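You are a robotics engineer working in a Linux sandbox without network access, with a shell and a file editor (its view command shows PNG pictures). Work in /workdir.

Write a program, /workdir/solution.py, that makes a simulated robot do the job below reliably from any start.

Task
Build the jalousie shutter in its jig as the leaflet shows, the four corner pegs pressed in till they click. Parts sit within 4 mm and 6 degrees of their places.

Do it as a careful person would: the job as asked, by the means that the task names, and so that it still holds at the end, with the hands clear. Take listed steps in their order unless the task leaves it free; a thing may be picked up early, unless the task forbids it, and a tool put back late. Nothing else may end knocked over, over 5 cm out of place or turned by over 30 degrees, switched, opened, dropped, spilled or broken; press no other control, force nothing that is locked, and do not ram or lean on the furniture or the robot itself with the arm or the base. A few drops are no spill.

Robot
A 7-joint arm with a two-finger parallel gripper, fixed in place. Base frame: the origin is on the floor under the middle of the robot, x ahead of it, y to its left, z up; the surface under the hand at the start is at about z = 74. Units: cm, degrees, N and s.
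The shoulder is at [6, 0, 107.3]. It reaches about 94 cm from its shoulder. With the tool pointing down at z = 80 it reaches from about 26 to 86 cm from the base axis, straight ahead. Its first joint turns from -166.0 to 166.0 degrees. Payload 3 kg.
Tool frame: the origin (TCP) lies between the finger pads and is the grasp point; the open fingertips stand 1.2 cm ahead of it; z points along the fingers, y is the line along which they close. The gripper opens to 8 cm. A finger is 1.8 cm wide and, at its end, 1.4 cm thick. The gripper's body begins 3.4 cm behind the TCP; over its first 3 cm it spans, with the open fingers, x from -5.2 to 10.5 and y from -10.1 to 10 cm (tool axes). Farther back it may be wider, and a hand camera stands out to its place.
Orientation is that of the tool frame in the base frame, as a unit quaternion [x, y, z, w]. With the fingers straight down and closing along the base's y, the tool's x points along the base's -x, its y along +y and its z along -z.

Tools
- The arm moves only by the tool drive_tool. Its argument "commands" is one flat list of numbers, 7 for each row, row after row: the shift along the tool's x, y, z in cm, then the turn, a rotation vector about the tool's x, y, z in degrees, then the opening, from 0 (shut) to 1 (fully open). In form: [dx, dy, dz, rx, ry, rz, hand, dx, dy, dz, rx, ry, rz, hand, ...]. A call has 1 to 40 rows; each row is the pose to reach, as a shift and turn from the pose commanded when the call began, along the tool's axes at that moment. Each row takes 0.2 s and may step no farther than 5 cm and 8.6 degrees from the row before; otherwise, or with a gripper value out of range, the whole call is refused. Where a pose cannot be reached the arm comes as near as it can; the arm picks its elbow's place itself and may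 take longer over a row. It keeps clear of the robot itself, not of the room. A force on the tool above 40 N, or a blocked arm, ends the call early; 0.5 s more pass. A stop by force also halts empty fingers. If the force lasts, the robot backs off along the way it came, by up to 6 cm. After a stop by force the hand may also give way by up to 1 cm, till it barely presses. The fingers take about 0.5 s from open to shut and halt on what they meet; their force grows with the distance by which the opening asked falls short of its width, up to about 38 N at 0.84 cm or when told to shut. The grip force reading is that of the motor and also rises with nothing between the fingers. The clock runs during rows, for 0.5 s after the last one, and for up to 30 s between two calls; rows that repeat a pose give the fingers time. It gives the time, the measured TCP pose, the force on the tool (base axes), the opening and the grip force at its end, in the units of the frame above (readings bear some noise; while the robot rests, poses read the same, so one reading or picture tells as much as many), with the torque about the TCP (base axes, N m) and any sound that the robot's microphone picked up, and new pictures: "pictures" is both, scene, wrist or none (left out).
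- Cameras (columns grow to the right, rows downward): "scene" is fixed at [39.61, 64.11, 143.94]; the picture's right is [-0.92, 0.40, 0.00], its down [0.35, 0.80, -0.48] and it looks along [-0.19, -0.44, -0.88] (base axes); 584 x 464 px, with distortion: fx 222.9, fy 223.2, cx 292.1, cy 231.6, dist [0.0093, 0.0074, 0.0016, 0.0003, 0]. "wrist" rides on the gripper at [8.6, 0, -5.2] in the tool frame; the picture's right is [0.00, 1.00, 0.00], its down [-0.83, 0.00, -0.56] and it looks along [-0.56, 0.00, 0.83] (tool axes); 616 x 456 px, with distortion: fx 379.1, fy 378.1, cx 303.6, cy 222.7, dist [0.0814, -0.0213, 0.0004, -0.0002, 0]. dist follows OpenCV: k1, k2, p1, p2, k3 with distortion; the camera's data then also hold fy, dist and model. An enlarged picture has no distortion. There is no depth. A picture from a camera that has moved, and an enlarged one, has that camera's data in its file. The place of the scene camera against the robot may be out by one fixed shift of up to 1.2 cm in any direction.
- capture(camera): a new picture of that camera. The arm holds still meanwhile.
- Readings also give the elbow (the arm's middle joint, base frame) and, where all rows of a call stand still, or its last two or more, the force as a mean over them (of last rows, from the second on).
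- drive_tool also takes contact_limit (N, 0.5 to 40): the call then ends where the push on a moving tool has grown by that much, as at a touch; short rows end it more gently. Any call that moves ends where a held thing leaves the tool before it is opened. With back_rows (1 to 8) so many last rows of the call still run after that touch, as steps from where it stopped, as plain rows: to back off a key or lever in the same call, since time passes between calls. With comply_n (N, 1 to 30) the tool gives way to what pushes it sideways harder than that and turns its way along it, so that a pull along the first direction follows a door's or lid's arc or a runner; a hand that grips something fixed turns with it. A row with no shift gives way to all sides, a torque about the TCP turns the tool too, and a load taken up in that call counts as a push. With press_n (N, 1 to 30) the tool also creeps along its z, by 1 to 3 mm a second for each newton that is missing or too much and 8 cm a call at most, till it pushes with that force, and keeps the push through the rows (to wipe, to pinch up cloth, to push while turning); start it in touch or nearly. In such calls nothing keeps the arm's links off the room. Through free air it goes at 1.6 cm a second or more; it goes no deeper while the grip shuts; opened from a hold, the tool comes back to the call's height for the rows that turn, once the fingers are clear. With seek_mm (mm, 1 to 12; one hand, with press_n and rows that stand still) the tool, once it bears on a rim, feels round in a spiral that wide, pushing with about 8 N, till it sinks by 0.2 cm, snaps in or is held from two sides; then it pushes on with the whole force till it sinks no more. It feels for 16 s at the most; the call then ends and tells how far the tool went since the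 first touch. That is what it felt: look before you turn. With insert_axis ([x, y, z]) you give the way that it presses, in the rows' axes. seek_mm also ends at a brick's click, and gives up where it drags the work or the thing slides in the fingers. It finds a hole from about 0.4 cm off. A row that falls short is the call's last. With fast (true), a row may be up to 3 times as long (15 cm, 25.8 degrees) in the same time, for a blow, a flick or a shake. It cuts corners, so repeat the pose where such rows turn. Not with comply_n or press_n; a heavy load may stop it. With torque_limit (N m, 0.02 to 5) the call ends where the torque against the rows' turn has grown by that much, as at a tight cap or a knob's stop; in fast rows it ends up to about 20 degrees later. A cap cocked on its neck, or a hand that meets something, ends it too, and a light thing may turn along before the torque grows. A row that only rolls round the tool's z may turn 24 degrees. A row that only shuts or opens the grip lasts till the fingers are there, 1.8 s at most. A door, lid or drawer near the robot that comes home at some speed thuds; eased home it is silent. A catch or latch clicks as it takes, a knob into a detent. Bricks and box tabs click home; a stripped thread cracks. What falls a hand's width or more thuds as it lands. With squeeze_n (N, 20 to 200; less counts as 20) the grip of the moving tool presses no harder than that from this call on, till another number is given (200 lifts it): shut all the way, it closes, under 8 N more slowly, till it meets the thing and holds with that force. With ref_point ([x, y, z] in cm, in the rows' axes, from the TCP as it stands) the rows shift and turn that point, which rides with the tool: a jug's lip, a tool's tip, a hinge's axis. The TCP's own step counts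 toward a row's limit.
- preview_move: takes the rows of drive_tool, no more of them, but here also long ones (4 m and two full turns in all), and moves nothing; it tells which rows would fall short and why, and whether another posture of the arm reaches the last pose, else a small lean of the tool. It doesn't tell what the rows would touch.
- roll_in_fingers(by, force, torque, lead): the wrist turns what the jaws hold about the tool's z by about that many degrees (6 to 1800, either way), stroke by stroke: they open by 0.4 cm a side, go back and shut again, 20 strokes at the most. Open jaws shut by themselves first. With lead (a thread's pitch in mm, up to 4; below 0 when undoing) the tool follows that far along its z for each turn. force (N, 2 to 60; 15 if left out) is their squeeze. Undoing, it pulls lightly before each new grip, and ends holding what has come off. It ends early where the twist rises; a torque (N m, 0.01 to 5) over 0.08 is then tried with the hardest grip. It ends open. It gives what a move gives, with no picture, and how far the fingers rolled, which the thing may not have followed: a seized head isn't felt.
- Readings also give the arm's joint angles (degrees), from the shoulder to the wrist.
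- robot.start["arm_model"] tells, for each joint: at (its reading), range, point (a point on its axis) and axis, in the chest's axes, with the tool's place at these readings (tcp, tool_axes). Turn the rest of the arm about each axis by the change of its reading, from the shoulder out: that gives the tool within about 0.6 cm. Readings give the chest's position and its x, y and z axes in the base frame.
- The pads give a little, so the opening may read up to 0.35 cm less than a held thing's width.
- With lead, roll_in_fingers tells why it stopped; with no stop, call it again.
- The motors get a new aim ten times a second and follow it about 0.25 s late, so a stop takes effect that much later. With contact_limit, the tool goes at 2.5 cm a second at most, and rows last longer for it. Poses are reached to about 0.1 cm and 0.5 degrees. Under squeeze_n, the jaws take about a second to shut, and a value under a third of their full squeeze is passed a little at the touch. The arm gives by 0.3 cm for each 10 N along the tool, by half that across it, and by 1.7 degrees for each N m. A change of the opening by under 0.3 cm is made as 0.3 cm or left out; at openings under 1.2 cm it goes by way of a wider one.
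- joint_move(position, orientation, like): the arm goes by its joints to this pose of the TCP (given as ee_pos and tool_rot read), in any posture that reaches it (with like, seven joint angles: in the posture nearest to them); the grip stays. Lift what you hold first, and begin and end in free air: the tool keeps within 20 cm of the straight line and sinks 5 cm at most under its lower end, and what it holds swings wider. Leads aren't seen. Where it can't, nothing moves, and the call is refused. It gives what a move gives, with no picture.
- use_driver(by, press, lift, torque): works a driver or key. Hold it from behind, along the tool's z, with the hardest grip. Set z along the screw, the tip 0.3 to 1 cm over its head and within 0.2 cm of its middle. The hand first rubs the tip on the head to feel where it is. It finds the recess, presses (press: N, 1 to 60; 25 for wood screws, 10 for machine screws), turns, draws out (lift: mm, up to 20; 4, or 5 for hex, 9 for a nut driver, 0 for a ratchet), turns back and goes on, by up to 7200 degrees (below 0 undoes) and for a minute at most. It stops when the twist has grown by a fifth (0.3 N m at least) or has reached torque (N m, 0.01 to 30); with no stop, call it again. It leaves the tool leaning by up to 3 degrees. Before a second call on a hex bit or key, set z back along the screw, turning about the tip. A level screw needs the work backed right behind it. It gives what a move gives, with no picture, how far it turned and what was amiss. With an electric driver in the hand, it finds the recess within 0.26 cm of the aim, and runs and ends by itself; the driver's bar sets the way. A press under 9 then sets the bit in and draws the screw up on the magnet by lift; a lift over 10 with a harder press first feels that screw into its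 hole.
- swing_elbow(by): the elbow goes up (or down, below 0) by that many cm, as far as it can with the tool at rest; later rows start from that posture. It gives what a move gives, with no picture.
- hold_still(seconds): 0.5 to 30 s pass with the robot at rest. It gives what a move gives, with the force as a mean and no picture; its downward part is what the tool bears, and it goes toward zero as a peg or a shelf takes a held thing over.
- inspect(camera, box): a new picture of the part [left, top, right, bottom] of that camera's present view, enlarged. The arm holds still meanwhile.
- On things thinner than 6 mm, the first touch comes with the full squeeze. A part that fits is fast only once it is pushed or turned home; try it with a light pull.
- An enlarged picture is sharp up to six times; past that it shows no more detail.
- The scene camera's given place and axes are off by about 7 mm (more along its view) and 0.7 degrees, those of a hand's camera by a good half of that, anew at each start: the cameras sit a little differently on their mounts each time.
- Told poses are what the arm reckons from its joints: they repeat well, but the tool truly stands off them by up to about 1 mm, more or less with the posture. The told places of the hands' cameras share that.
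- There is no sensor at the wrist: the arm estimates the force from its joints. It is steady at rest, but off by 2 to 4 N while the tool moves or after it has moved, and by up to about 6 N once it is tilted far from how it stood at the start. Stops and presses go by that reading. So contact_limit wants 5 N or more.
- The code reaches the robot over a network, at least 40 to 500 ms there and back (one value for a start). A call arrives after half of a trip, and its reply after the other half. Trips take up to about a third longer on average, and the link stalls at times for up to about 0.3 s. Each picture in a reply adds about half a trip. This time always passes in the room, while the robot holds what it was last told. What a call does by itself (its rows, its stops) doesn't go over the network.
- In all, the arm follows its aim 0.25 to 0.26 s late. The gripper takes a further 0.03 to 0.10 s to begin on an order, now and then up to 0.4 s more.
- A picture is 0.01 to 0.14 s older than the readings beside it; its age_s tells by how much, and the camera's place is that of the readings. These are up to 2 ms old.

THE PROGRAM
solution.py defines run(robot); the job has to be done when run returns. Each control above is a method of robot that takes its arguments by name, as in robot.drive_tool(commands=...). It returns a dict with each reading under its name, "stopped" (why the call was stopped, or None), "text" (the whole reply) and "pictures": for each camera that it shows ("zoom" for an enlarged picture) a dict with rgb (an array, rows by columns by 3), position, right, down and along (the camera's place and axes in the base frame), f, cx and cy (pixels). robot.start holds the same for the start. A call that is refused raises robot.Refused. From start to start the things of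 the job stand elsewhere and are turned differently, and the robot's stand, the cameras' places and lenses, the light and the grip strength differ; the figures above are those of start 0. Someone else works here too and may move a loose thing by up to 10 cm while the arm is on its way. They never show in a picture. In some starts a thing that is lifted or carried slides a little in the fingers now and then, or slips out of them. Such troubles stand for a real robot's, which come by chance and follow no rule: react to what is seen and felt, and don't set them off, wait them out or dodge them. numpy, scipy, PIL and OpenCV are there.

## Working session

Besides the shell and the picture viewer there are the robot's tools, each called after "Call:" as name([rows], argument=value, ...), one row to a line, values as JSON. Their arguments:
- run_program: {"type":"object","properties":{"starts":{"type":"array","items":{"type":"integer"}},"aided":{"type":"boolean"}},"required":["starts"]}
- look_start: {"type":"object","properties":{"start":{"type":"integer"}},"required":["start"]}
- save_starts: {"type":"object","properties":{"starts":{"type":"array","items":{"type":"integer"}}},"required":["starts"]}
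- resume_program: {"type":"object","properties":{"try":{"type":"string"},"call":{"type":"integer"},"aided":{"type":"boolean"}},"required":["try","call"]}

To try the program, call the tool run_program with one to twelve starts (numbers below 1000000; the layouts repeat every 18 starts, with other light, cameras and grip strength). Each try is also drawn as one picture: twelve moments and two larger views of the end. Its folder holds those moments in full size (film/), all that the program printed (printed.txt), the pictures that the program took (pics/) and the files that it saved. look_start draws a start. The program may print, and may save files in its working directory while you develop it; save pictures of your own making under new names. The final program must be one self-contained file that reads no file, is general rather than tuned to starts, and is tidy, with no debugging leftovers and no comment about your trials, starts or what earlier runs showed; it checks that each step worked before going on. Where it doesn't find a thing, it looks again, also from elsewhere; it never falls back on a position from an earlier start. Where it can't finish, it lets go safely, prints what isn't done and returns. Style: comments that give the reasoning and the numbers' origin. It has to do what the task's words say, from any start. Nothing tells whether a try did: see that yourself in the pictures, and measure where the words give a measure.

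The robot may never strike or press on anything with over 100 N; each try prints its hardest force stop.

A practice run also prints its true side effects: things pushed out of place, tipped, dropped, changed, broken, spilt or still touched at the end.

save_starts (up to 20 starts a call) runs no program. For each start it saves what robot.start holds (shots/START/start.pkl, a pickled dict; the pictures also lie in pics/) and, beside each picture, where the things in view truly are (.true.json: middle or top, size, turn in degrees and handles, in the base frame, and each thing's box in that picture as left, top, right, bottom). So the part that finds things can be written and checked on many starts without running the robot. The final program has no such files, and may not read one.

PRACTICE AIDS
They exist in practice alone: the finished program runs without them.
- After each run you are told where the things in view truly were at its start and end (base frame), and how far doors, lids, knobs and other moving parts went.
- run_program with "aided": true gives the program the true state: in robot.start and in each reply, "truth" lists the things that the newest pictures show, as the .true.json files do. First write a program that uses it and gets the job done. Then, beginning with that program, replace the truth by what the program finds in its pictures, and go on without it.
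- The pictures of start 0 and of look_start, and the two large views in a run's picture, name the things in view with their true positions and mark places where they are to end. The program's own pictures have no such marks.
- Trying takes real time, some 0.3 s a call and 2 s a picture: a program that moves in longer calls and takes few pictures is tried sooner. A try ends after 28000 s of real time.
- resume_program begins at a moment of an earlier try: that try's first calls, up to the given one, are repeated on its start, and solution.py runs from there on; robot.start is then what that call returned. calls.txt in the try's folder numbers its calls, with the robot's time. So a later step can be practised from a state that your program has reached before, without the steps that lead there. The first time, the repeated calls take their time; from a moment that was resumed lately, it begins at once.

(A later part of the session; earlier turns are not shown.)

```bash
cd /workdir; cat src/a_shapes.py src/b_vision.py
```

```text
"""Builds the jalousie shutter: rails, stiles, slats, cover strips, corner pegs.

Everything is found by laying wire models of the parts over the hand camera's pictures. The jig
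leaves about 1 mm of play, so the camera's mount is calibrated on the jig first, and before each
placing the held part and the jig are measured in one and the same picture.

Units are cm, degrees and N. Poses are 4 x 4 matrices. The jig's frame has its origin in the middle
of the plate's top, x along the long side to the robot's right and y away from the robot. A part's
frame has its origin in the part's middle, x along it and z up.
"""
import contextlib
import itertools

import cv2
import numpy as np
from numpy.linalg import inv, norm
from scipy.spatial import ConvexHull
from scipy.spatial.transform import Rotation


# ---------------------------------------------------------------------------------------------
# Poses
# ---------------------------------------------------------------------------------------------

def shift(x=0.0, y=0.0, z=0.0):
    pose = np.eye(4)
    pose[:3, 3] = x, y, z
    return pose


def turn(x=0.0, y=0.0, z=0.0):
    pose = np.eye(4)
    pose[:3, :3] = Rotation.from_rotvec([x, y, z], degrees=True).as_matrix()
    return pose


def from_six(six):
    """The pose for a shift and a rotation vector, or the poses for rows of them."""
    six = np.array(six, float)
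    poses = np.tile(np.eye(4), (*six.shape[:-1], 1, 1))
    poses[..., :3, 3] = six[..., :3]
    poses[..., :3, :3] = Rotation.from_rotvec(six[..., 3:], degrees=True).as_matrix()
    return poses


def offset(origin, pose):
    """Shift and rotation vector that lead from origin to pose, along origin's axes."""
    step = inv(origin) @ pose
    return np.r_[step[:3, 3], Rotation.from_matrix(step[:3, :3]).as_rotvec(degrees=True)]


def apply(pose, points):
    return np.asarray(points, float) @ pose[:3, :3].T + pose[:3, 3]


def apply_each(poses, points):
    return points @ poses[:, :3, :3].transpose(0, 2, 1) + poses[:, None, :3, 3]


def bearing(vector):
    return np.degrees(np.arctan2(vector[1], vector[0]))


def wrap(angle, low=-180.0):
    return (angle - low) % 360 + low


def raised(pose, by):
    return shift(z=by) @ pose


def at_height(pose, z):
    return raised(pose, z - pose[2, 3])


def box_distance(points, boxes):
    """Distance of each point from the nearest of the boxes [[low, high], ...]; below 0 inside."""
    beyond = np.maximum(boxes[:, 0] - points[:, None], points[:, None] - boxes[:, 1])
    return (norm(np.maximum(beyond, 0), axis=2) + np.minimum(beyond.max(2), 0)).min(1)


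def behind(points, eye, boxes, margin):
    """Which points the boxes, grown by margin, hide from the eye."""
    ray = (eye - points)[:, None] + 1e-9
    near = (boxes[:, 0] - margin - points[:, None]) / ray
    far = (boxes[:, 1] + margin - points[:, None]) / ray
    enter, leave = np.minimum(near, far).max(2), np.maximum(near, far).min(2)
    return ((leave > np.maximum(enter, 0)) & (enter < 1)).any(1)


# ---------------------------------------------------------------------------------------------
# The kit. Its measures were taken from close pictures of the parts.
# ---------------------------------------------------------------------------------------------

PLATE = 1.0                      # thickness of the jig's plate
FRAME = 3.8                      # height of rails and stiles; their half laps are half of it
POST = 4.2                       # the corner posts stand 0.4 over the frame and hold the strips too
HOLE_X, HOLE_Y = 15.3, 8.6       # peg holes, which are also the middle lines of rails and stiles
HOLE_RADIUS = 0.45
SLOT_LEAN = 40.0                 # the leaflet shows the slats leaning to the right, to +x
SLOT_WIDTH = 0.68
SLOTS = -10.8 + 2.7 * np.arange(9)       # x of each slot's middle line at the height SLOT_LEVEL
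SLOT_LEVEL = 2.05                        # there a seated slat has its middle
SHANK, SHANK_WIDTH = 4.4, 0.8             # of a peg
RACK_PITCH, PEG_PITCH = 2.4, 4.0
SAMPLE = 0.1                     # spacing of the points on a wire model's edges
X, Y, Z = np.eye(3)


def box(x, y, z):
    return np.sort(np.array([x, y, z], float).T, axis=0)


def centred(size):
    return np.array([-np.array(size) / 2, np.array(size) / 2])


def line(start, end, normal, other=None, smooth=False):
    """Samples of an edge, as rows of point, tangent, the normals of its two faces and a flag.

    A smooth edge is a facet's border on a round thing: it only shows as the outline.
    """
    start, end = np.array(start, float), np.array(end, float)
    length = norm(end - start)
    count = max(1, round(length / SAMPLE))
    points = start + (np.arange(count)[:, None] + 0.5) / count * (end - start)
    rest = np.r_[(end - start) / length, normal, normal if other is None else other, smooth]
    return np.hstack([points, np.tile(rest, (count, 1))])


def box_edges(boxes, rounding=0.0):
    """The convex edges of the solid that the boxes make up; rounded ones seem to lie a bit inward."""
    rows = []
    for (low, high), axis, a, b in itertools.product(boxes, range(3), (-1, 1), (-1, 1)):
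        along, first, second = np.roll(np.eye(3), -axis, axis=0)
        first, second = a * first, b * second
        middle, half = (low + high) / 2, (high - low) / 2
        corner = middle + (first + second) * half
        edge = line(corner - along * half, corner + along * half, first, second)
        for side in (first - second, second - first):
            edge = edge[box_distance(edge[:, :3] + 0.01 * side, boxes) > 0]
        edge[:, :3] -= rounding * (first + second)
        rows.append(edge)
    return np.vstack(rows)


def ring(centre, radius, face, flank=None, smooth=False):
    """A level circle between two faces whose normals are given as (outward, upward)."""
    rows = []
    for angle in np.linspace(0, 2 * np.pi, round(2 * np.pi * radius / SAMPLE), endpoint=False):
        out = np.cos(angle) * X + np.sin(angle) * Y
        normals = [n[0] * out + n[1] * Z for n in (face, flank or face)]
        rows.append(np.r_[centre + radius * out, np.cross(Z, out), *normals, smooth])
    return np.array(rows)


def cylinder(radius, low, high, count=36):
    rows = []
    for angle in np.arange(count) * 2 * np.pi / count:
        before, out, after = (np.cos(a) * X + np.sin(a) * Y
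                              for a in angle + np.array([-1, 0, 1]) * np.pi / count)
        rows.append(line(radius * out + low * Z, radius * out + high * Z, before, after, True))
    return np.vstack(rows)


def holes(x, low, high):
    return np.vstack([ring(np.array([end * x, 0, z]), HOLE_RADIUS, (0, up))
                      for end in (-1, 1) for z, up in ((low, -1), (high, 1))])


class Shape:
    """A wire model: edge samples, boxes for what it hides or blocks, points that show its colour."""

    def __init__(self, name, colour, boxes, edges, core):
        self.name, self.colour = name, colour
        self.boxes, self.edges, self.core = np.array(boxes), edges, np.array(core, float)
        self.corners = np.array([corner for low, high in self.boxes for corner in itertools.product(*zip(low, high))])
        self.size = np.ptp(self.corners, axis=0)


def along_x(half, y=(0.0,), z=0.0):
    return [(x, across, z) for x in np.linspace(-half, half, 9) for across in y]


def rail_shape():
    boxes = np.array([box((-10, 10), (-1.7, 1.7), (-1.9, 0)), box((-7.15, 7.15), (-1.7, 1.7), (0, 1.9))])
    edges = np.vstack([box_edges(boxes), holes(HOLE_Y, -1.9, 0)])
    return Shape('rail', 'blue', boxes, edges, along_x(7.0, (-1.0, 1.0), -0.5))


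def stile_shape(side):
    """A stile whose slots open to side * y and lean to +x; side 0 leaves the slots out."""
    boxes = np.array([box((-17, 17), (-1.4, 1.4), (0, 1.9)), box((-13.57, 13.57), (-1.4, 1.4), (-1.9, 0))])
    edges = np.vstack([box_edges(boxes), holes(HOLE_X, 0, 1.9)])
    if side:
        # A slot is 0.9 deep. Its mouth runs from 0.75 to 2.0 past the slot's middle, and the
        # overhanging lip stands at 0.88, 0.1 under the top.
        mouth = ((edges[:, None, 0] - SLOTS > 0.7) & (edges[:, None, 0] - SLOTS < 2.05)).any(1)
        edges = edges[~(mouth & (side * edges[:, 1] > 1.3) & (edges[:, 2] > 1.8))]
        lips = [line((x + 0.88, side * 0.6, 1.8), (x + 0.88, side * 1.3, 1.8), Z) for x in SLOTS]
        backs = [line((x + 0.95, side * 0.5, 1.9), (x + 1.65, side * 0.5, 1.9), Z) for x in SLOTS]
        edges = np.vstack([edges, *lips, *backs])
    return Shape('stile', 'blue', boxes, edges, along_x(14.0, (-0.6, 0.6), 1.2))


def strip_shape():
    boxes = np.array([centred((34, 2.8, 1.0))])
    edges = np.vstack([box_edges(boxes), holes(HOLE_X, -0.5, 0.5)])
    return Shape('cover strip', 'blue', boxes, edges, along_x(14.0, (-0.6, 0.6)))


def slat_shape():
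    boxes = np.array([centred((15.8, 0.6, 3.8))])
    edges = box_edges(boxes, 0.012)
    edges[abs(edges[:, 3]) < 0.5, 12] = 1        # rounded by 1 mm, the short edges are only crisp as outlines
    return Shape('slat', 'white', boxes, edges, along_x(7.0, z=1.2))


def peg_shape():
    # The shank is 0.8 by 4.4, the head 1.6 by 1.4, chamfered to 1.2 at its top.
    boxes = [box((-0.35, 0.35), (-0.35, 0.35), (-2.9, 1.5)), box((-0.7, 0.7), (-0.7, 0.7), (1.5, 2.9))]
    edges = np.vstack([cylinder(0.8, 1.55, 2.55), cylinder(0.4, -2.5, 1.5),
                       ring(2.9 * Z, 0.6, (0, 1), (0.83, 0.55)),
                       ring(2.6 * Z, 0.8, (0.83, 0.55), (1, 0), True),
                       ring(1.5 * Z, 0.8, (1, 0), (0, -1)),
                       ring(-2.9 * Z, 0.29, (0.95, -0.3), (0, -1))])
    return Shape('peg', 'wood', boxes, edges, [(0, 0, z) for z in (-2, -1, 0, 1, 1.7, 2.1, 2.5)])


def jig_shape():
    boxes = [box((-18.4, 18.4), (-11.4, 11.4), (-PLATE, 0))]
    for end in (-1, 1):
        boxes.append(box((end * 12.9, end * 13.5), (-3, 3), (0, 0.3)))
        for side in (-1, 1):
            boxes.append(box((end * 17.1, end * 18.3), (side * 7.1, side * 11.3), (0, POST)))
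            boxes.append(box((end * 14.1, end * 17.1), (side * 10.1, side * 11.3), (0, POST)))
    boxes = np.array(boxes)
    return Shape('jig', 'wood', boxes, box_edges(boxes, 0.025), along_x(16.0, (-9.0, 0.0, 9.0)))


RAIL, STRIP, SLAT, PEG, JIG = rail_shape(), strip_shape(), slat_shape(), peg_shape(), jig_shape()
STILE, SLOTTED = stile_shape(0), {side: stile_shape(side) for side in (-1, 1)}
KIT = {RAIL: 2, STILE: 2, SLAT: 9, STRIP: 2, PEG: 4}
# The holders, with their origins on the table. Slats stand on the rack's floor, 0.8 up, between
# teeth; pegs stand 0.4 up in their block.
RACK_BOXES = np.array([box((-5.0, 5.0), (-11.1, 11.1), (0, 1.85))])
BLOCK_BOXES = np.array([box((-7.7, 7.7), (-1.7, 1.7), (0, 2.6))])
RACK_SEATS = [shift(0, RACK_PITCH * (i - 4), 0.8 + 1.9) for i in range(9)]
BLOCK_SEATS = [shift(PEG_PITCH * (i - 1.5), 0, 0.4 + 2.9) for i in range(4)]


class Thing:
    def __init__(self, shape, pose):
        self.shape, self.pose = shape, pose

    @property
    def corners(self):
        return apply(self.pose, self.shape.corners)

    def distance(self, points):
        return box_distance(apply(inv(self.pose), points), self.shape.boxes)

    def roll(self):
        """The quarter turns about its length, in degrees, by which it lies off its feet."""
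        return max((0, 90, 180, 270), key=lambda roll: (self.pose @ turn(x=roll))[2, 2])

    def section(self):
        """Its width and height as it lies."""
        return self.shape.size[[2, 1]] if self.roll() % 180 else self.shape.size[1:]


def holder_shape(part, seats):
    """A holder with parts in these seats. The rack shows by its slats, the block by itself too."""
    name, boxes = ('rack', RACK_BOXES) if part is SLAT else ('block', BLOCK_BOXES)
    if not seats:
        return Shape(name, 'wood', boxes, box_edges(boxes), [])
    edges = np.vstack([part.edges + np.r_[seat[:3, 3], np.zeros(10)] for seat in seats])
    solids = np.vstack([boxes] + [part.boxes + seat[:3, 3] for seat in seats])
    if part is SLAT:
        edges, core = edges[edges[:, 2] > 3.0], np.vstack([apply(s, part.core[::2]) for s in seats])
    else:
        edges, core = np.vstack([edges[edges[:, 2] > 2.7], box_edges(boxes)]), along_x(6.8, (-0.8, 0.8), 2)
    return Shape(name, part.colour, solids, edges, core)


# ---------------------------------------------------------------------------------------------
# Vision
# ---------------------------------------------------------------------------------------------

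def finger_boxes(opening):
    """Pads and the flared backs of both fingers, in the tool's frame."""
    inner = opening / 2
    return np.array([box((-0.9, 0.9), (side * (inner + a), side * (inner + b)), z)
                     for side in (-1, 1)
                     for a, b, z in ((0, 1.4, (-0.5, 1.0)), (0.7, 2.0, (-1.6, -0.5)), (1.3, 2.6, (-3.4, -1.6)))])


class View:
    """A picture with its camera's pose; tool and opening tell where the fingers were."""

    BINS = 8

    def __init__(self, picture, mount=None):
        self.rgb = np.asarray(picture['rgb'], np.uint8)
        self.told = shift(*picture['position'])
        axes = np.column_stack([picture['right'], picture['down'], picture['along']])
        self.told[:3, :3] = Rotation.from_matrix(axes).as_matrix()
        self.pose = self.told if mount is None else self.told @ mount
        self.focal = np.array([picture['f'], picture.get('fy', picture['f'])], float)
        self.centre = np.array([picture['cx'], picture['cy']], float)
        self.dist = np.array(picture.get('dist', np.zeros(5)), float)
        self.tool, self.opening = None, 0.0
        self.smooth = cv2.GaussianBlur(self.rgb.astype(np.float32), (0, 0), 0.7)
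        # The table's hue is 10 to 18 degrees, the wood's 34 to 41, the paint's 205 to 222.
        hue, saturation, value = cv2.split(cv2.cvtColor(self.smooth / 255, cv2.COLOR_RGB2HSV))
        self.colours = {'blue': (hue > 180) & (hue < 260) & (saturation > 0.12),
                        'wood': (hue > 25) & (hue < 55) & (saturation > 0.3),
                        'white': (saturation < np.where((hue > 25) & (hue < 70), 0.47, 0.3)) & (value > 0.1)}
        self.distances, self.threshold = self.edge_maps()

    def edge_maps(self, explained=()):
        """For each of 8 edge directions, every pixel's distance from the nearest such edge.

        The edges of the things given as explained are left out.
        """
        image = cv2.GaussianBlur(self.smooth, (0, 0), 0.6)
        dx, dy = cv2.Sobel(image, cv2.CV_32F, 1, 0), cv2.Sobel(image, cv2.CV_32F, 0, 1)
        channel = (dx * dx + dy * dy).argmax(2)[..., None]
        dx, dy = (np.take_along_axis(d, channel, 2)[..., 0] for d in (dx, dy))
        grain = float(np.median(np.hypot(dx, dy)))
        low = max(10.0, 2.5 * grain)
        edges = cv2.Canny((8 * dx).astype(np.int16), (8 * dy).astype(np.int16), 8 * low, 14 * low,
                          L2gradient=True)
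        for thing in explained:
            samples = self.visible(thing.shape, thing.pose, [other for other in explained if other is not thing])
< truncated lines 336-435 >
...] - after[best]) / bend, -1, 1)
        return points, np.einsum('ni,nij->nj', across, slopes), misses, peaks[best], scale


def facing(edges, eyes):
    """For each eye (in the shape's frame), which edge samples face it. Faces seen edge-on don't count."""
    first, second = (eyes @ edges[:, k:k + 3].T - (edges[:, :3] * edges[:, k:k + 3]).sum(1) for k in (6, 9))
    return np.where(edges[:, 12] > 0, first * second < 0, np.maximum(first, second) > 0.04 * norm(eyes, axis=1)[:, None])


def thinned(edges, count):
    """About count samples. Those across the shape are kept best: few of them fix it lengthwise."""
    lengthwise = abs(edges[:, 3]) > 0.99
    return np.vstack([group[np.unique(np.linspace(0, len(group) - 1, min(len(group), count // 2)).astype(int))]
                      for group in (edges[lengthwise], edges[~lengthwise])])


def normal_equations(view, edges, pose, slack):
    """Robust least squares terms for a step of the shape's pose (first six) and the camera's."""
    points, gradient, misses, found, scale = view.match(edges, pose, slack)
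    own = gradient @ (inv(view.pose) @ pose)[:3, :3]
    jacobian = np.hstack([own, np.radians(np.cross(edges[:, :3], own)),
                          -gradient, -np.radians(np.cross(points, gradient))])
    # An edge is good to half a pixel and the model to 0.2 mm. Neighbouring samples err alike,
    # so each counts as a tenth of a measurement.
    noise = np.hypot(0.5, 0.02 * scale)
    weights = 0.1 * found / noise ** 2 / (1 + (misses / (noise + 0.4 * slack * scale)) ** 2) ** 2
    return jacobian.T @ (weights[:, None] * jacobian), jacobian.T @ (weights * misses)


def refine(views, shape, pose, spread, others=(), slacks=(0.3, 0.2, 0.1, 0.05, 0.02, 0.0), prior=None):
    """Fits the pose to the pictures' edges; spread tells how far it may be off prior, per axis."""
    prior = pose if prior is None else prior
    stiffness = 1 / np.maximum(spread, 1e-4) ** 2
    for slack in slacks:
        matrix, vector = np.diag(stiffness), stiffness * offset(pose, prior)
        for view in views:
            edges = view.visible(shape, pose, others)
            if len(edges):
                terms = normal_equations(view, edges, pose, slack)
                matrix, vector = matrix + terms[0][:6, :6], vector + terms[1][:6]
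        pose = pose @ from_six(np.linalg.solve(matrix, vector))
    return pose


def sharpness(view, shape, pose, others=(), tolerance=0.03):
    """The share of the shape's edges that the view shows within a pixel and tolerance cm."""
    edges = view.visible(shape, pose, others)
    if len(edges) < 15:
        return 0.0
    _, _, misses, found, scale = view.match(edges, pose, 0.03)
    good = found & (abs(misses) < 0.9 + tolerance * scale)
    # Edges along and across count apart, or a long part would pass anywhere along its line.
    lengthwise = abs(edges[:, 3]) > 0.99
    shares = [good[group].mean() for group in (lengthwise, ~lengthwise) if group.sum() >= 4]
    return float(np.prod(shares) ** (1 / len(shares)))


def quality(view, shape, pose, others=()):
    """How well the view bears out the shape at this pose, 0 to 1, by its edges and its colour."""
    core = apply(pose, shape.core)
    right, inside = view.coloured(core, shape.colour)
    plain = inside & ~view.hidden(core, others)
    colour = (right[plain].sum() + 1) / (plain.sum() + 1)
    return sharpness(view, shape, pose, others) * min(1.0, colour / 0.8)


def shown(view, shape, pose, others):
    """The share of the shape that the view has in plain sight."""
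    core = apply(pose, shape.core)
    return (view.project(core)[1] & ~view.hidden(core, others)).mean()


def overlaps(thing, others):
    return any(other.distance(apply(thing.pose, thing.shape.core)).min() < 0 or other.distance(thing.corners).min() < -0.4
               for other in others)


def best_nearby(view, shape, pose, ranges, slack, others=(), pivot=None):
    """Tries the pose shifted and turned over a grid; ranges holds the values for each of six axes.

    They are the pose's own axes, or those of pivot.
    """
    edges = view.visible(shape, pose, others)
    if len(edges) < 10:
        return pose
    pivot = pose if pivot is None else pivot
    steps = np.array(list(itertools.product(*ranges)), float)
    poses = pivot @ from_six(steps) @ (inv(pivot) @ pose)
    # Of equal fits the one nearest to the given pose wins.
    strain = norm(steps / (abs(steps).max(0) + 1e-9), axis=1)
    return poses[(view.agreement(thinned(edges, 200), poses, slack) - 0.02 * strain).argmax()]


def span(half, step):
    count = int(round(half / step))
    return np.arange(-count, count + 1) * step


def level_spread(pose, flat=0.5, height=0.05, yaw=2.0):
    """Spread for a thing that rests on a level surface, along its own axes."""
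    upright = abs(pose[2, :3]) > 0.7
    return np.r_[np.where(upright, height, flat), np.where(upright, yaw, 0.03)]


def search(view, shape, rest, centre, radius, step=0.4, turns=180, others=(), count=6):
    """Finds the shape within radius of centre, at any yaw; rest gives its height and attitude.

    Gives [(quality, pose)], the best first. Places are sifted by colour, then ranked by their
    edges, and the best few are fitted properly.
    """
    line_steps = span(radius, step)
    spots = np.stack(np.meshgrid(line_steps, line_steps, [0.0]), -1).reshape(-1, 3)
    spots = spots[norm(spots, axis=1) <= radius] + (centre[0], centre[1], 0)
    spots = spots[view.project(spots + rest[:3, 3])[1]]
    core = shape.core[np.random.default_rng(0).permutation(len(shape.core))]
    # A step of yaw moves the shape's ends by about one step of the grid.
    yaw_step = min(12.0, np.degrees(1.3 * step / (shape.size.max() / 2)))
    poses = []
    for yaw in np.arange(0, turns, yaw_step):
        pose, left, wrong = turn(z=yaw) @ rest, spots, np.zeros(len(spots))
        for seen, point in enumerate(apply(pose, core)):
            right, inside = view.coloured(left + point, shape.colour)
            wrong = wrong + (inside & ~right) + 0.3 * ~inside
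            keep = wrong <= 1.0 + 0.2 * seen
            left, wrong = left[keep], wrong[keep]
        batch = np.tile(pose, (len(left), 1, 1))
        batch[:, :3, 3] += left
        poses.append(batch)
    poses = np.concatenate(poses)
    if not len(poses):
        return []
    upward = shape.edges[~behind(shape.edges[:, :3], 60 * rest[2, :3], shape.boxes, -0.06)]
    for samples, keep in ((50, 4000), (260, 600)):
        poses = poses[np.argsort(-view.agreement(thinned(upward, samples), poses, 0.45 * step))[:keep]]
    found = []
    while len(poses) and len(found) < count:
        pose = refine([view], shape, poses[0], level_spread(poses[0], 1.0, 0.15, 4.0), others,
                      np.array([1.0, 0.8, 0.5, 0.25, 0.1, 0.0]) * step)
        found.append((quality(view, shape, pose, others), pose))
        apart = norm(poses[:, :3, 3] - poses[0, :3, 3], axis=1) > 3 * step
        poses = poses[apart | (np.einsum('nij,ij->n', poses[:, :3, :3], poses[0, :3, :3]) < 2.97)]
    return sorted(found, key=lambda item: -item[0])


def likely_poses(views, shape, near, others, random):
    """Random poses near a point of the table that put the shape on its colour in all the views."""
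    def coloured(points):
        seen = [view.coloured(points, shape.colour) for view in views]
        return np.all([right | ~inside for right, inside in seen], 0) & (sum(inside for _, inside in seen) > 1)

    spots = near + random.uniform((-16, -16, 0.2), (16, 16, 9), (400000, 3))
    spots = spots[coloured(spots)]
    for other in others:
        spots = spots[other.distance(spots) > 0.2]
    if not len(spots):
        return np.zeros((0, 4, 4))
    count, length = 600000, shape.size.max()
    spots = spots[random.integers(len(spots), size=count)]
    # Nothing here is over 6 cm tall, which limits how steeply a long part can lean on it.
    yaws, slopes = random.uniform(-np.pi, np.pi, count), random.triangular(-1, 0, 1, count) * min(1.2, 13 / length)
    axes = np.c_[np.cos(yaws) * np.cos(slopes), np.sin(yaws) * np.cos(slopes), -np.sin(slopes)]
    left = np.flatnonzero(spots[:, 2] - abs(axes[:, 2]) * length / 2 > near[2])
    wrong = np.zeros(len(left))
    for share in (0.4, -0.4, 0.2, -0.2, 0.3, -0.3, 0.1, -0.1):
        wrong += ~coloured(spots[left] + share * length * axes[left])
        left, wrong = left[wrong < 3], wrong[wrong < 3]
    left = np.resize(left[np.argsort(wrong, kind='stable')[:12000]], 24000 * bool(len(left)))
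    rolls = np.pi / 2 * random.integers(4, size=len(left)) + random.laplace(0, 0.25, len(left))
    poses = from_six(np.c_[spots[left], Rotation.from_euler('ZYX', np.c_[yaws[left], slopes[left], rolls]).as_rotvec(True)])
    return poses @ lengthwise_frame(shape).T


def lengthwise_frame(shape):
    """A turn of the shape's frame that brings x along the shape; only a peg is longest along z."""
    return turn(y=-90) if shape is PEG else np.eye(4)


def hunt(views, shape, near, others):
    """Finds a shape that may lie anyhow near a point of the table. Gives its quality and pose.

    Random poses climb by random steps toward the edges that the other things don't explain.
    """
    random = np.random.default_rng(0)
    for view in views:
        view.distances = view.edge_maps(others)[0]

    def score(poses, samples, slack):
        sunk = np.maximum(near[2] - apply_each(poses, shape.corners)[..., 2].min(1), 0)
        return sum(view.agreement(thinned(shape.edges, samples), poses, slack) for view in views) - 0.5 * sunk

    poses = likely_poses(views, shape, near, others, random)
    if not len(poses):
        return 0.0, None
    poses = poses[np.argsort(-score(poses, 110, 0.35))]
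    frame, swing = lengthwise_frame(shape), np.degrees(2 / shape.size.max())
    for keep, size in ((400, 1.0), (300, 0.8), (200, 0.7), (150, 0.5), (100, 0.4), (80, 0.3), (60, 0.2), (40, 0.1)):
        steps = size * random.normal(size=(keep, 30, 6)) * (1.5, 0.5, 0.5, 15, 0.5 * swing, 0.5 * swing)
        steps *= random.random(steps.shape) < 0.6
        steps[:, 0], steps[:, 1:4] = 0, [(0, 0, 0, roll, 0, 0) for roll in (90, 180, 270)]
        tried = (np.resize(poses, (keep, 1, 4, 4)) @ frame) @ from_six(steps.reshape(-1, 6)).reshape(keep, 30, 4, 4) @ frame.T
        scores = score(tried.reshape(-1, 4, 4), 170, 0.3 * size).reshape(keep, 30)
        poses = tried[np.arange(keep), scores.argmax(1)][np.argsort(-scores.max(1))]
    found = []
    while len(poses) and len(found) < 12:
        for roll in (0, 90, 180, 270) if len(found) < 8 else (0,):
            pose = refine(views, shape, poses[0] @ frame @ turn(x=roll) @ frame.T, [1, 1, 1, 8, 8, 8], others)
            if not overlaps(Thing(shape, pose), others):
                found.append((np.mean([quality(view, shape, pose, others) for view in views]), pose))
        poses = poses[norm(poses[:, :3, 3] - poses[0, :3, 3], axis=1) > 0.6]
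    return max(found, key=lambda item: item[0], default=(0.0, None))


def register(view, fixed, others=(), slacks=(0.2, 0.1, 0.05, 0.02, 0.0), doubt=1.0):
    """Moves the view's camera till the fixed things lie where it shows them.

    The arm's own reckoning is off by up to 1 mm and 0.2 degrees, which changes with its posture.
    Gives the transform from true poses to the ones that the arm has to be told there.
    """
    reckoned = view.pose
    stiffness = 1 / (doubt * np.array([0.1, 0.1, 0.1, 0.2, 0.2, 0.2])) ** 2
    shown = [view.visible(thing.shape, thing.pose, [t for t in (*fixed, *others) if t is not thing])
             for thing in fixed]
    for slack in slacks:
        matrix, vector = np.diag(stiffness), stiffness * offset(view.pose, reckoned)
        for thing, edges in zip(fixed, shown):
            if len(edges):
                terms = normal_equations(view, edges, thing.pose, slack)
                matrix, vector = matrix + terms[0][6:, 6:], vector + terms[1][6:]
        view.pose = view.pose @ from_six(np.linalg.solve(matrix, vector))
    view.tool = view.pose @ inv(reckoned) @ view.tool
    return reckoned @ inv(view.pose)


def calibrate(views, pose):
    """Fits the hand camera's mount and the jig's pose to views of the jig from all sides.

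    The unknowns are the jig's step (the table is level), the mount (off by about 4 mm and 0.4
    degrees, as given) and the arm's own small error in each view.
    """
    stiffness = 1 / np.r_[1, 1, 1, 0.1, 0.1, 2, [0.4] * 6, np.tile(np.repeat([0.05, 0.1], 3), len(views))] ** 2
    state, blocks = np.zeros(len(stiffness)), np.eye(len(stiffness)).reshape(-1, 6, len(stiffness))
    for view, own in zip(views, blocks[2:]):
        # With the hand turned round the mount's error counts twice, so each view is first laid on by itself.
        seen = best_nearby(view, JIG, pose, (span(2.7, 0.3), span(2.7, 0.3), span(1.5, 0.5), [0], [0], span(1, 1)), 0.15)
        state += offset(view.told, pose @ inv(seen) @ view.told) @ own
    for slack in (0.3, 0.3, 0.2, 0.1, 0.05, 0.0, 0.0):
        matrix, vector, jig = np.diag(stiffness), -stiffness * state, pose @ from_six(state[:6])
        for view, own in zip(views, blocks[2:]):
            picked = np.vstack([blocks[0], blocks[1] + own])
            view.pose = view.told @ from_six(picked[6:] @ state)
            edges = view.visible(JIG, jig, ())
            if len(edges):
                terms = normal_equations(view, edges, jig, slack)
                matrix, vector = matrix + picked.T @ terms[0] @ picked, vector + picked.T @ terms[1]
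        state += np.linalg.solve(matrix, vector)
    dbg('calib', state[:12], abs(state[12:]).reshape(-1, 6).max(0), [round(quality(v, JIG, jig), 2) for v in views])  #DBG
    return from_six(state[6:12]), pose @ from_six(state[:6])


def slotted(stile, views):
    """The stile with its slots put in, turned so that they lean to its +x; None if it's unclear.

    The row of mouths lies off the stile's middle. Of the four spots 12.2 from the middle, at
    either end and on either side, only one has a mouth; the others are plain.
    """
    spots = list(itertools.product((1, -1), (1, -1)))
    roughness = np.zeros(4)
    for view in views:
        patches = [view.project(apply(stile.pose, [[(end * x, side * y, 1.9) for x in np.arange(11.2, 13.1, 0.1)]
                                                   for y in (0.8, 0.95, 1.1)])) for end, side in spots]
        if all(inside.all() for _, inside in patches):
            for k, (uv, _) in enumerate(patches):
                shades = cv2.remap(view.smooth, uv.astype(np.float32), None, cv2.INTER_LINEAR).mean((0, 2))
                roughness[k] += shades.std() / shades.mean()
    dbg('rough', roughness * 100)  #DBG
    if roughness.max() <= 1.8 * np.sort(roughness)[-2]:
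        return None
    end, side = spots[roughness.argmax()]
    return Thing(SLOTTED[end * side], stile.pose @ turn(z=90 - 90 * end))
```

```bash
cd /workdir; sed -n 40,160p src/b_vision.py
```

```text
        """
        image = cv2.GaussianBlur(self.smooth, (0, 0), 0.6)
        dx, dy = cv2.Sobel(image, cv2.CV_32F, 1, 0), cv2.Sobel(image, cv2.CV_32F, 0, 1)
        channel = (dx * dx + dy * dy).argmax(2)[..., None]
        dx, dy = (np.take_along_axis(d, channel, 2)[..., 0] for d in (dx, dy))
        grain = float(np.median(np.hypot(dx, dy)))
        low = max(10.0, 2.5 * grain)
        edges = cv2.Canny((8 * dx).astype(np.int16), (8 * dy).astype(np.int16), 8 * low, 14 * low,
                          L2gradient=True)
        for thing in explained:
            samples = self.visible(thing.shape, thing.pose, [other for other in explained if other is not thing])
            for u, v in self.project(apply(thing.pose, samples[:, :3]))[0]:
                cv2.circle(edges, (round(u), round(v)), 3, 0, -1)
        direction = (np.arctan2(dy, dx) / np.pi + 0.5) * self.BINS
        maps = []
        for k in range(self.BINS):
            alike = abs((direction - k + self.BINS / 2) % self.BINS - self.BINS / 2) < 1.0
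            maps.append(cv2.distanceTransform((~(alike & (edges > 0))).astype(np.uint8), cv2.DIST_L2, 3))
        return np.array(maps), low / 4

    def pixels(self, points):
        """Pixels of points given in the camera's frame, and whether they lie in the picture."""
        depth = np.maximum(points[..., 2], 1e-3)
        x, y = np.clip(points[..., 0] / depth, -1.6, 1.6), np.clip(points[..., 1] / depth, -1.6, 1.6)
        k1, k2, p1, p2, k3 = self.dist
        r2 = x * x + y * y
        gain = 1 + r2 * (k1 + r2 * (k2 + r2 * k3))
        u = self.centre[0] + self.focal[0] * (x * gain + 2 * p1 * x * y + p2 * (r2 + 2 * x * x))
        v = self.centre[1] + self.focal[1] * (y * gain + p1 * (r2 + 2 * y * y) + 2 * p2 * x * y)
        rows, columns = self.rgb.shape[:2]
        inside = (depth > 1) & (r2 < 2.5) & (u > 3) & (u < columns - 4) & (v > 3) & (v < rows - 4)
        return np.stack([u, v], -1), inside

    def project(self, points):
        return self.pixels(apply(inv(self.pose), points))

    def coloured(self, points, colour):
        """Which points show this colour, and which lie in the picture at all."""
        uv, inside = self.project(points)
        uv = (uv * inside[..., None] + 0.5).astype(int)
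        return self.colours[colour][uv[..., 1], uv[..., 0]] & inside, inside

    def hidden(self, points, things):
        """Which points the fingers or these things hide."""
        screens = [(thing.pose, thing.shape.boxes, -0.06) for thing in things]
        if self.tool is not None:
            screens.append((self.tool, finger_boxes(self.opening), 0.08))
        hidden = np.zeros(len(points), bool)
        for pose, boxes, margin in screens:
            back = inv(pose)
            hidden |= behind(apply(back, points), apply(back, self.pose[:3, 3]), boxes, margin)
        return hidden

    def visible(self, shape, pose, others):
        """The shape's edge samples that this view should show, about 4 pixels apart or more."""
        edges = shape.edges[facing(shape.edges, apply(inv(pose), self.pose[:3, 3])[None])[0]]
        uv, inside = self.project(apply(pose, edges[:, :3]))
        lengths = norm(self.project(apply(pose, edges[:, :3] + SAMPLE * edges[:, 3:6]))[0] - uv, axis=1)
        edges = edges[np.diff(np.floor(np.cumsum(inside * np.minimum(lengths / 4, 1)) + 0.5), prepend=0) > 0]
        return edges[~self.hidden(apply(pose, edges[:, :3]), [Thing(shape, pose), *others])]

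    def agreement(self, edges, poses, slack):
        """For each pose, the share of the edge samples with a like edge within about slack cm.

        Samples outside the picture count as half a miss, so that a thing mostly in view wins.
        """
        scores = []
        for start in range(0, len(poses), 2000):
            local = (inv(self.pose) @ poses[start:start + 2000]).astype(np.float32)
            axes, origins = local[:, :3, :3].transpose(0, 2, 1), local[:, None, :3, 3]
            points = edges[:, :3].astype(np.float32) @ axes + origins
            tangents = edges[:, 3:6].astype(np.float32) @ axes
            shown = facing(edges, -(origins @ local[:, :3, :3])[:, 0])
            uv, inside = self.pixels(points)
            uv = (uv * inside[..., None] + 0.5).astype(int)
            way = tangents[..., :2] * points[..., 2:] - points[..., :2] * tangents[..., 2:]
            bins = np.rint(np.arctan2(way[..., 1], way[..., 0]) / np.pi * self.BINS).astype(int) % self.BINS
            reach = 1.0 + slack * self.focal[0] / np.maximum(points[..., 2], 1)
            hits = np.exp(-0.5 * (self.distances[bins, uv[..., 1], uv[..., 0]] / reach) ** 2)
            scores.append((hits * (shown & inside)).sum(1) / ((shown * (0.5 + 0.5 * inside)).sum(1) + 1))
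        return np.concatenate(scores)

    def match(self, edges, pose, slack):
        """Looks across each edge sample for the picture's edge, up to slack cm and 2 pixels away.

        Gives the samples in the camera's frame, the gradient of their offset from the edge, that
        offset in pixels, whether there is an edge at all, and the pixels to a cm.
        """
        local = inv(self.pose) @ pose
        points = apply(local, edges[:, :3])
        uv = self.pixels(points)[0]
        slopes = np.stack([self.pixels(points + 1e-3 * axis)[0] - uv for axis in np.eye(3)], 2) / 1e-3
        along = np.einsum('nij,nj->ni', slopes, edges[:, 3:6] @ local[:3, :3].T)
        along /= norm(along, axis=1, keepdims=True) + 1e-9
        across = along[:, ::-1] * (1, -1)
        scale = self.focal[0] / points[:, 2]
        reach = np.minimum(2.0 + slack * scale, 30.0)
        steps = np.arange(-np.ceil(reach.max()) - 2, np.ceil(reach.max()) + 2.1, 0.5)
        profile = 0
        for aside in (-1.5, 0, 1.5):
            grid = (uv[:, None] + steps[:, None] * across[:, None] + aside * along[:, None]).astype(np.float32)
            profile += cv2.remap(self.smooth, grid[..., 0], grid[..., 1], cv2.INTER_LINEAR,
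                                 borderMode=cv2.BORDER_REPLICATE) / 3
        slope = norm(profile[:, 2:] - profile[:, :-2], axis=2)
        before, here, after, steps = slope[:, :-2], slope[:, 1:-1], slope[:, 2:], steps[2:-2]
        peaks = (here >= before) & (here > after) & (here > self.threshold) & (abs(steps) <= reach[:, None])
        # The root keeps a strong edge nearby from stealing a faint one that is right on the spot.
        merit = peaks * np.sqrt(here) * np.exp(-(steps / reach[:, None]) ** 2)
        best = np.arange(len(uv)), merit.argmax(1)
        bend = np.minimum(before[best] - 2 * here[best] + after[best], -1e-6)
        misses = steps[best[1]] + 0.25 * np.clip((before[best] - after[best]) / bend, -1, 1)
        return points, np.einsum('ni,nij->nj', across, slopes), misses, peaks[best], scale


def facing(edges, eyes):
    """For each eye (in the shape's frame), which edge samples face it. Faces seen edge-on don't count."""
    first, second = (eyes @ edges[:, k:k + 3].T - (edges[:, :3] * edges[:, k:k + 3]).sum(1) for k in (6, 9))
    return np.where(edges[:, 12] > 0, first * second < 0, np.maximum(first, second) > 0.04 * norm(eyes, axis=1)[:, None])


def thinned(edges, count):
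```

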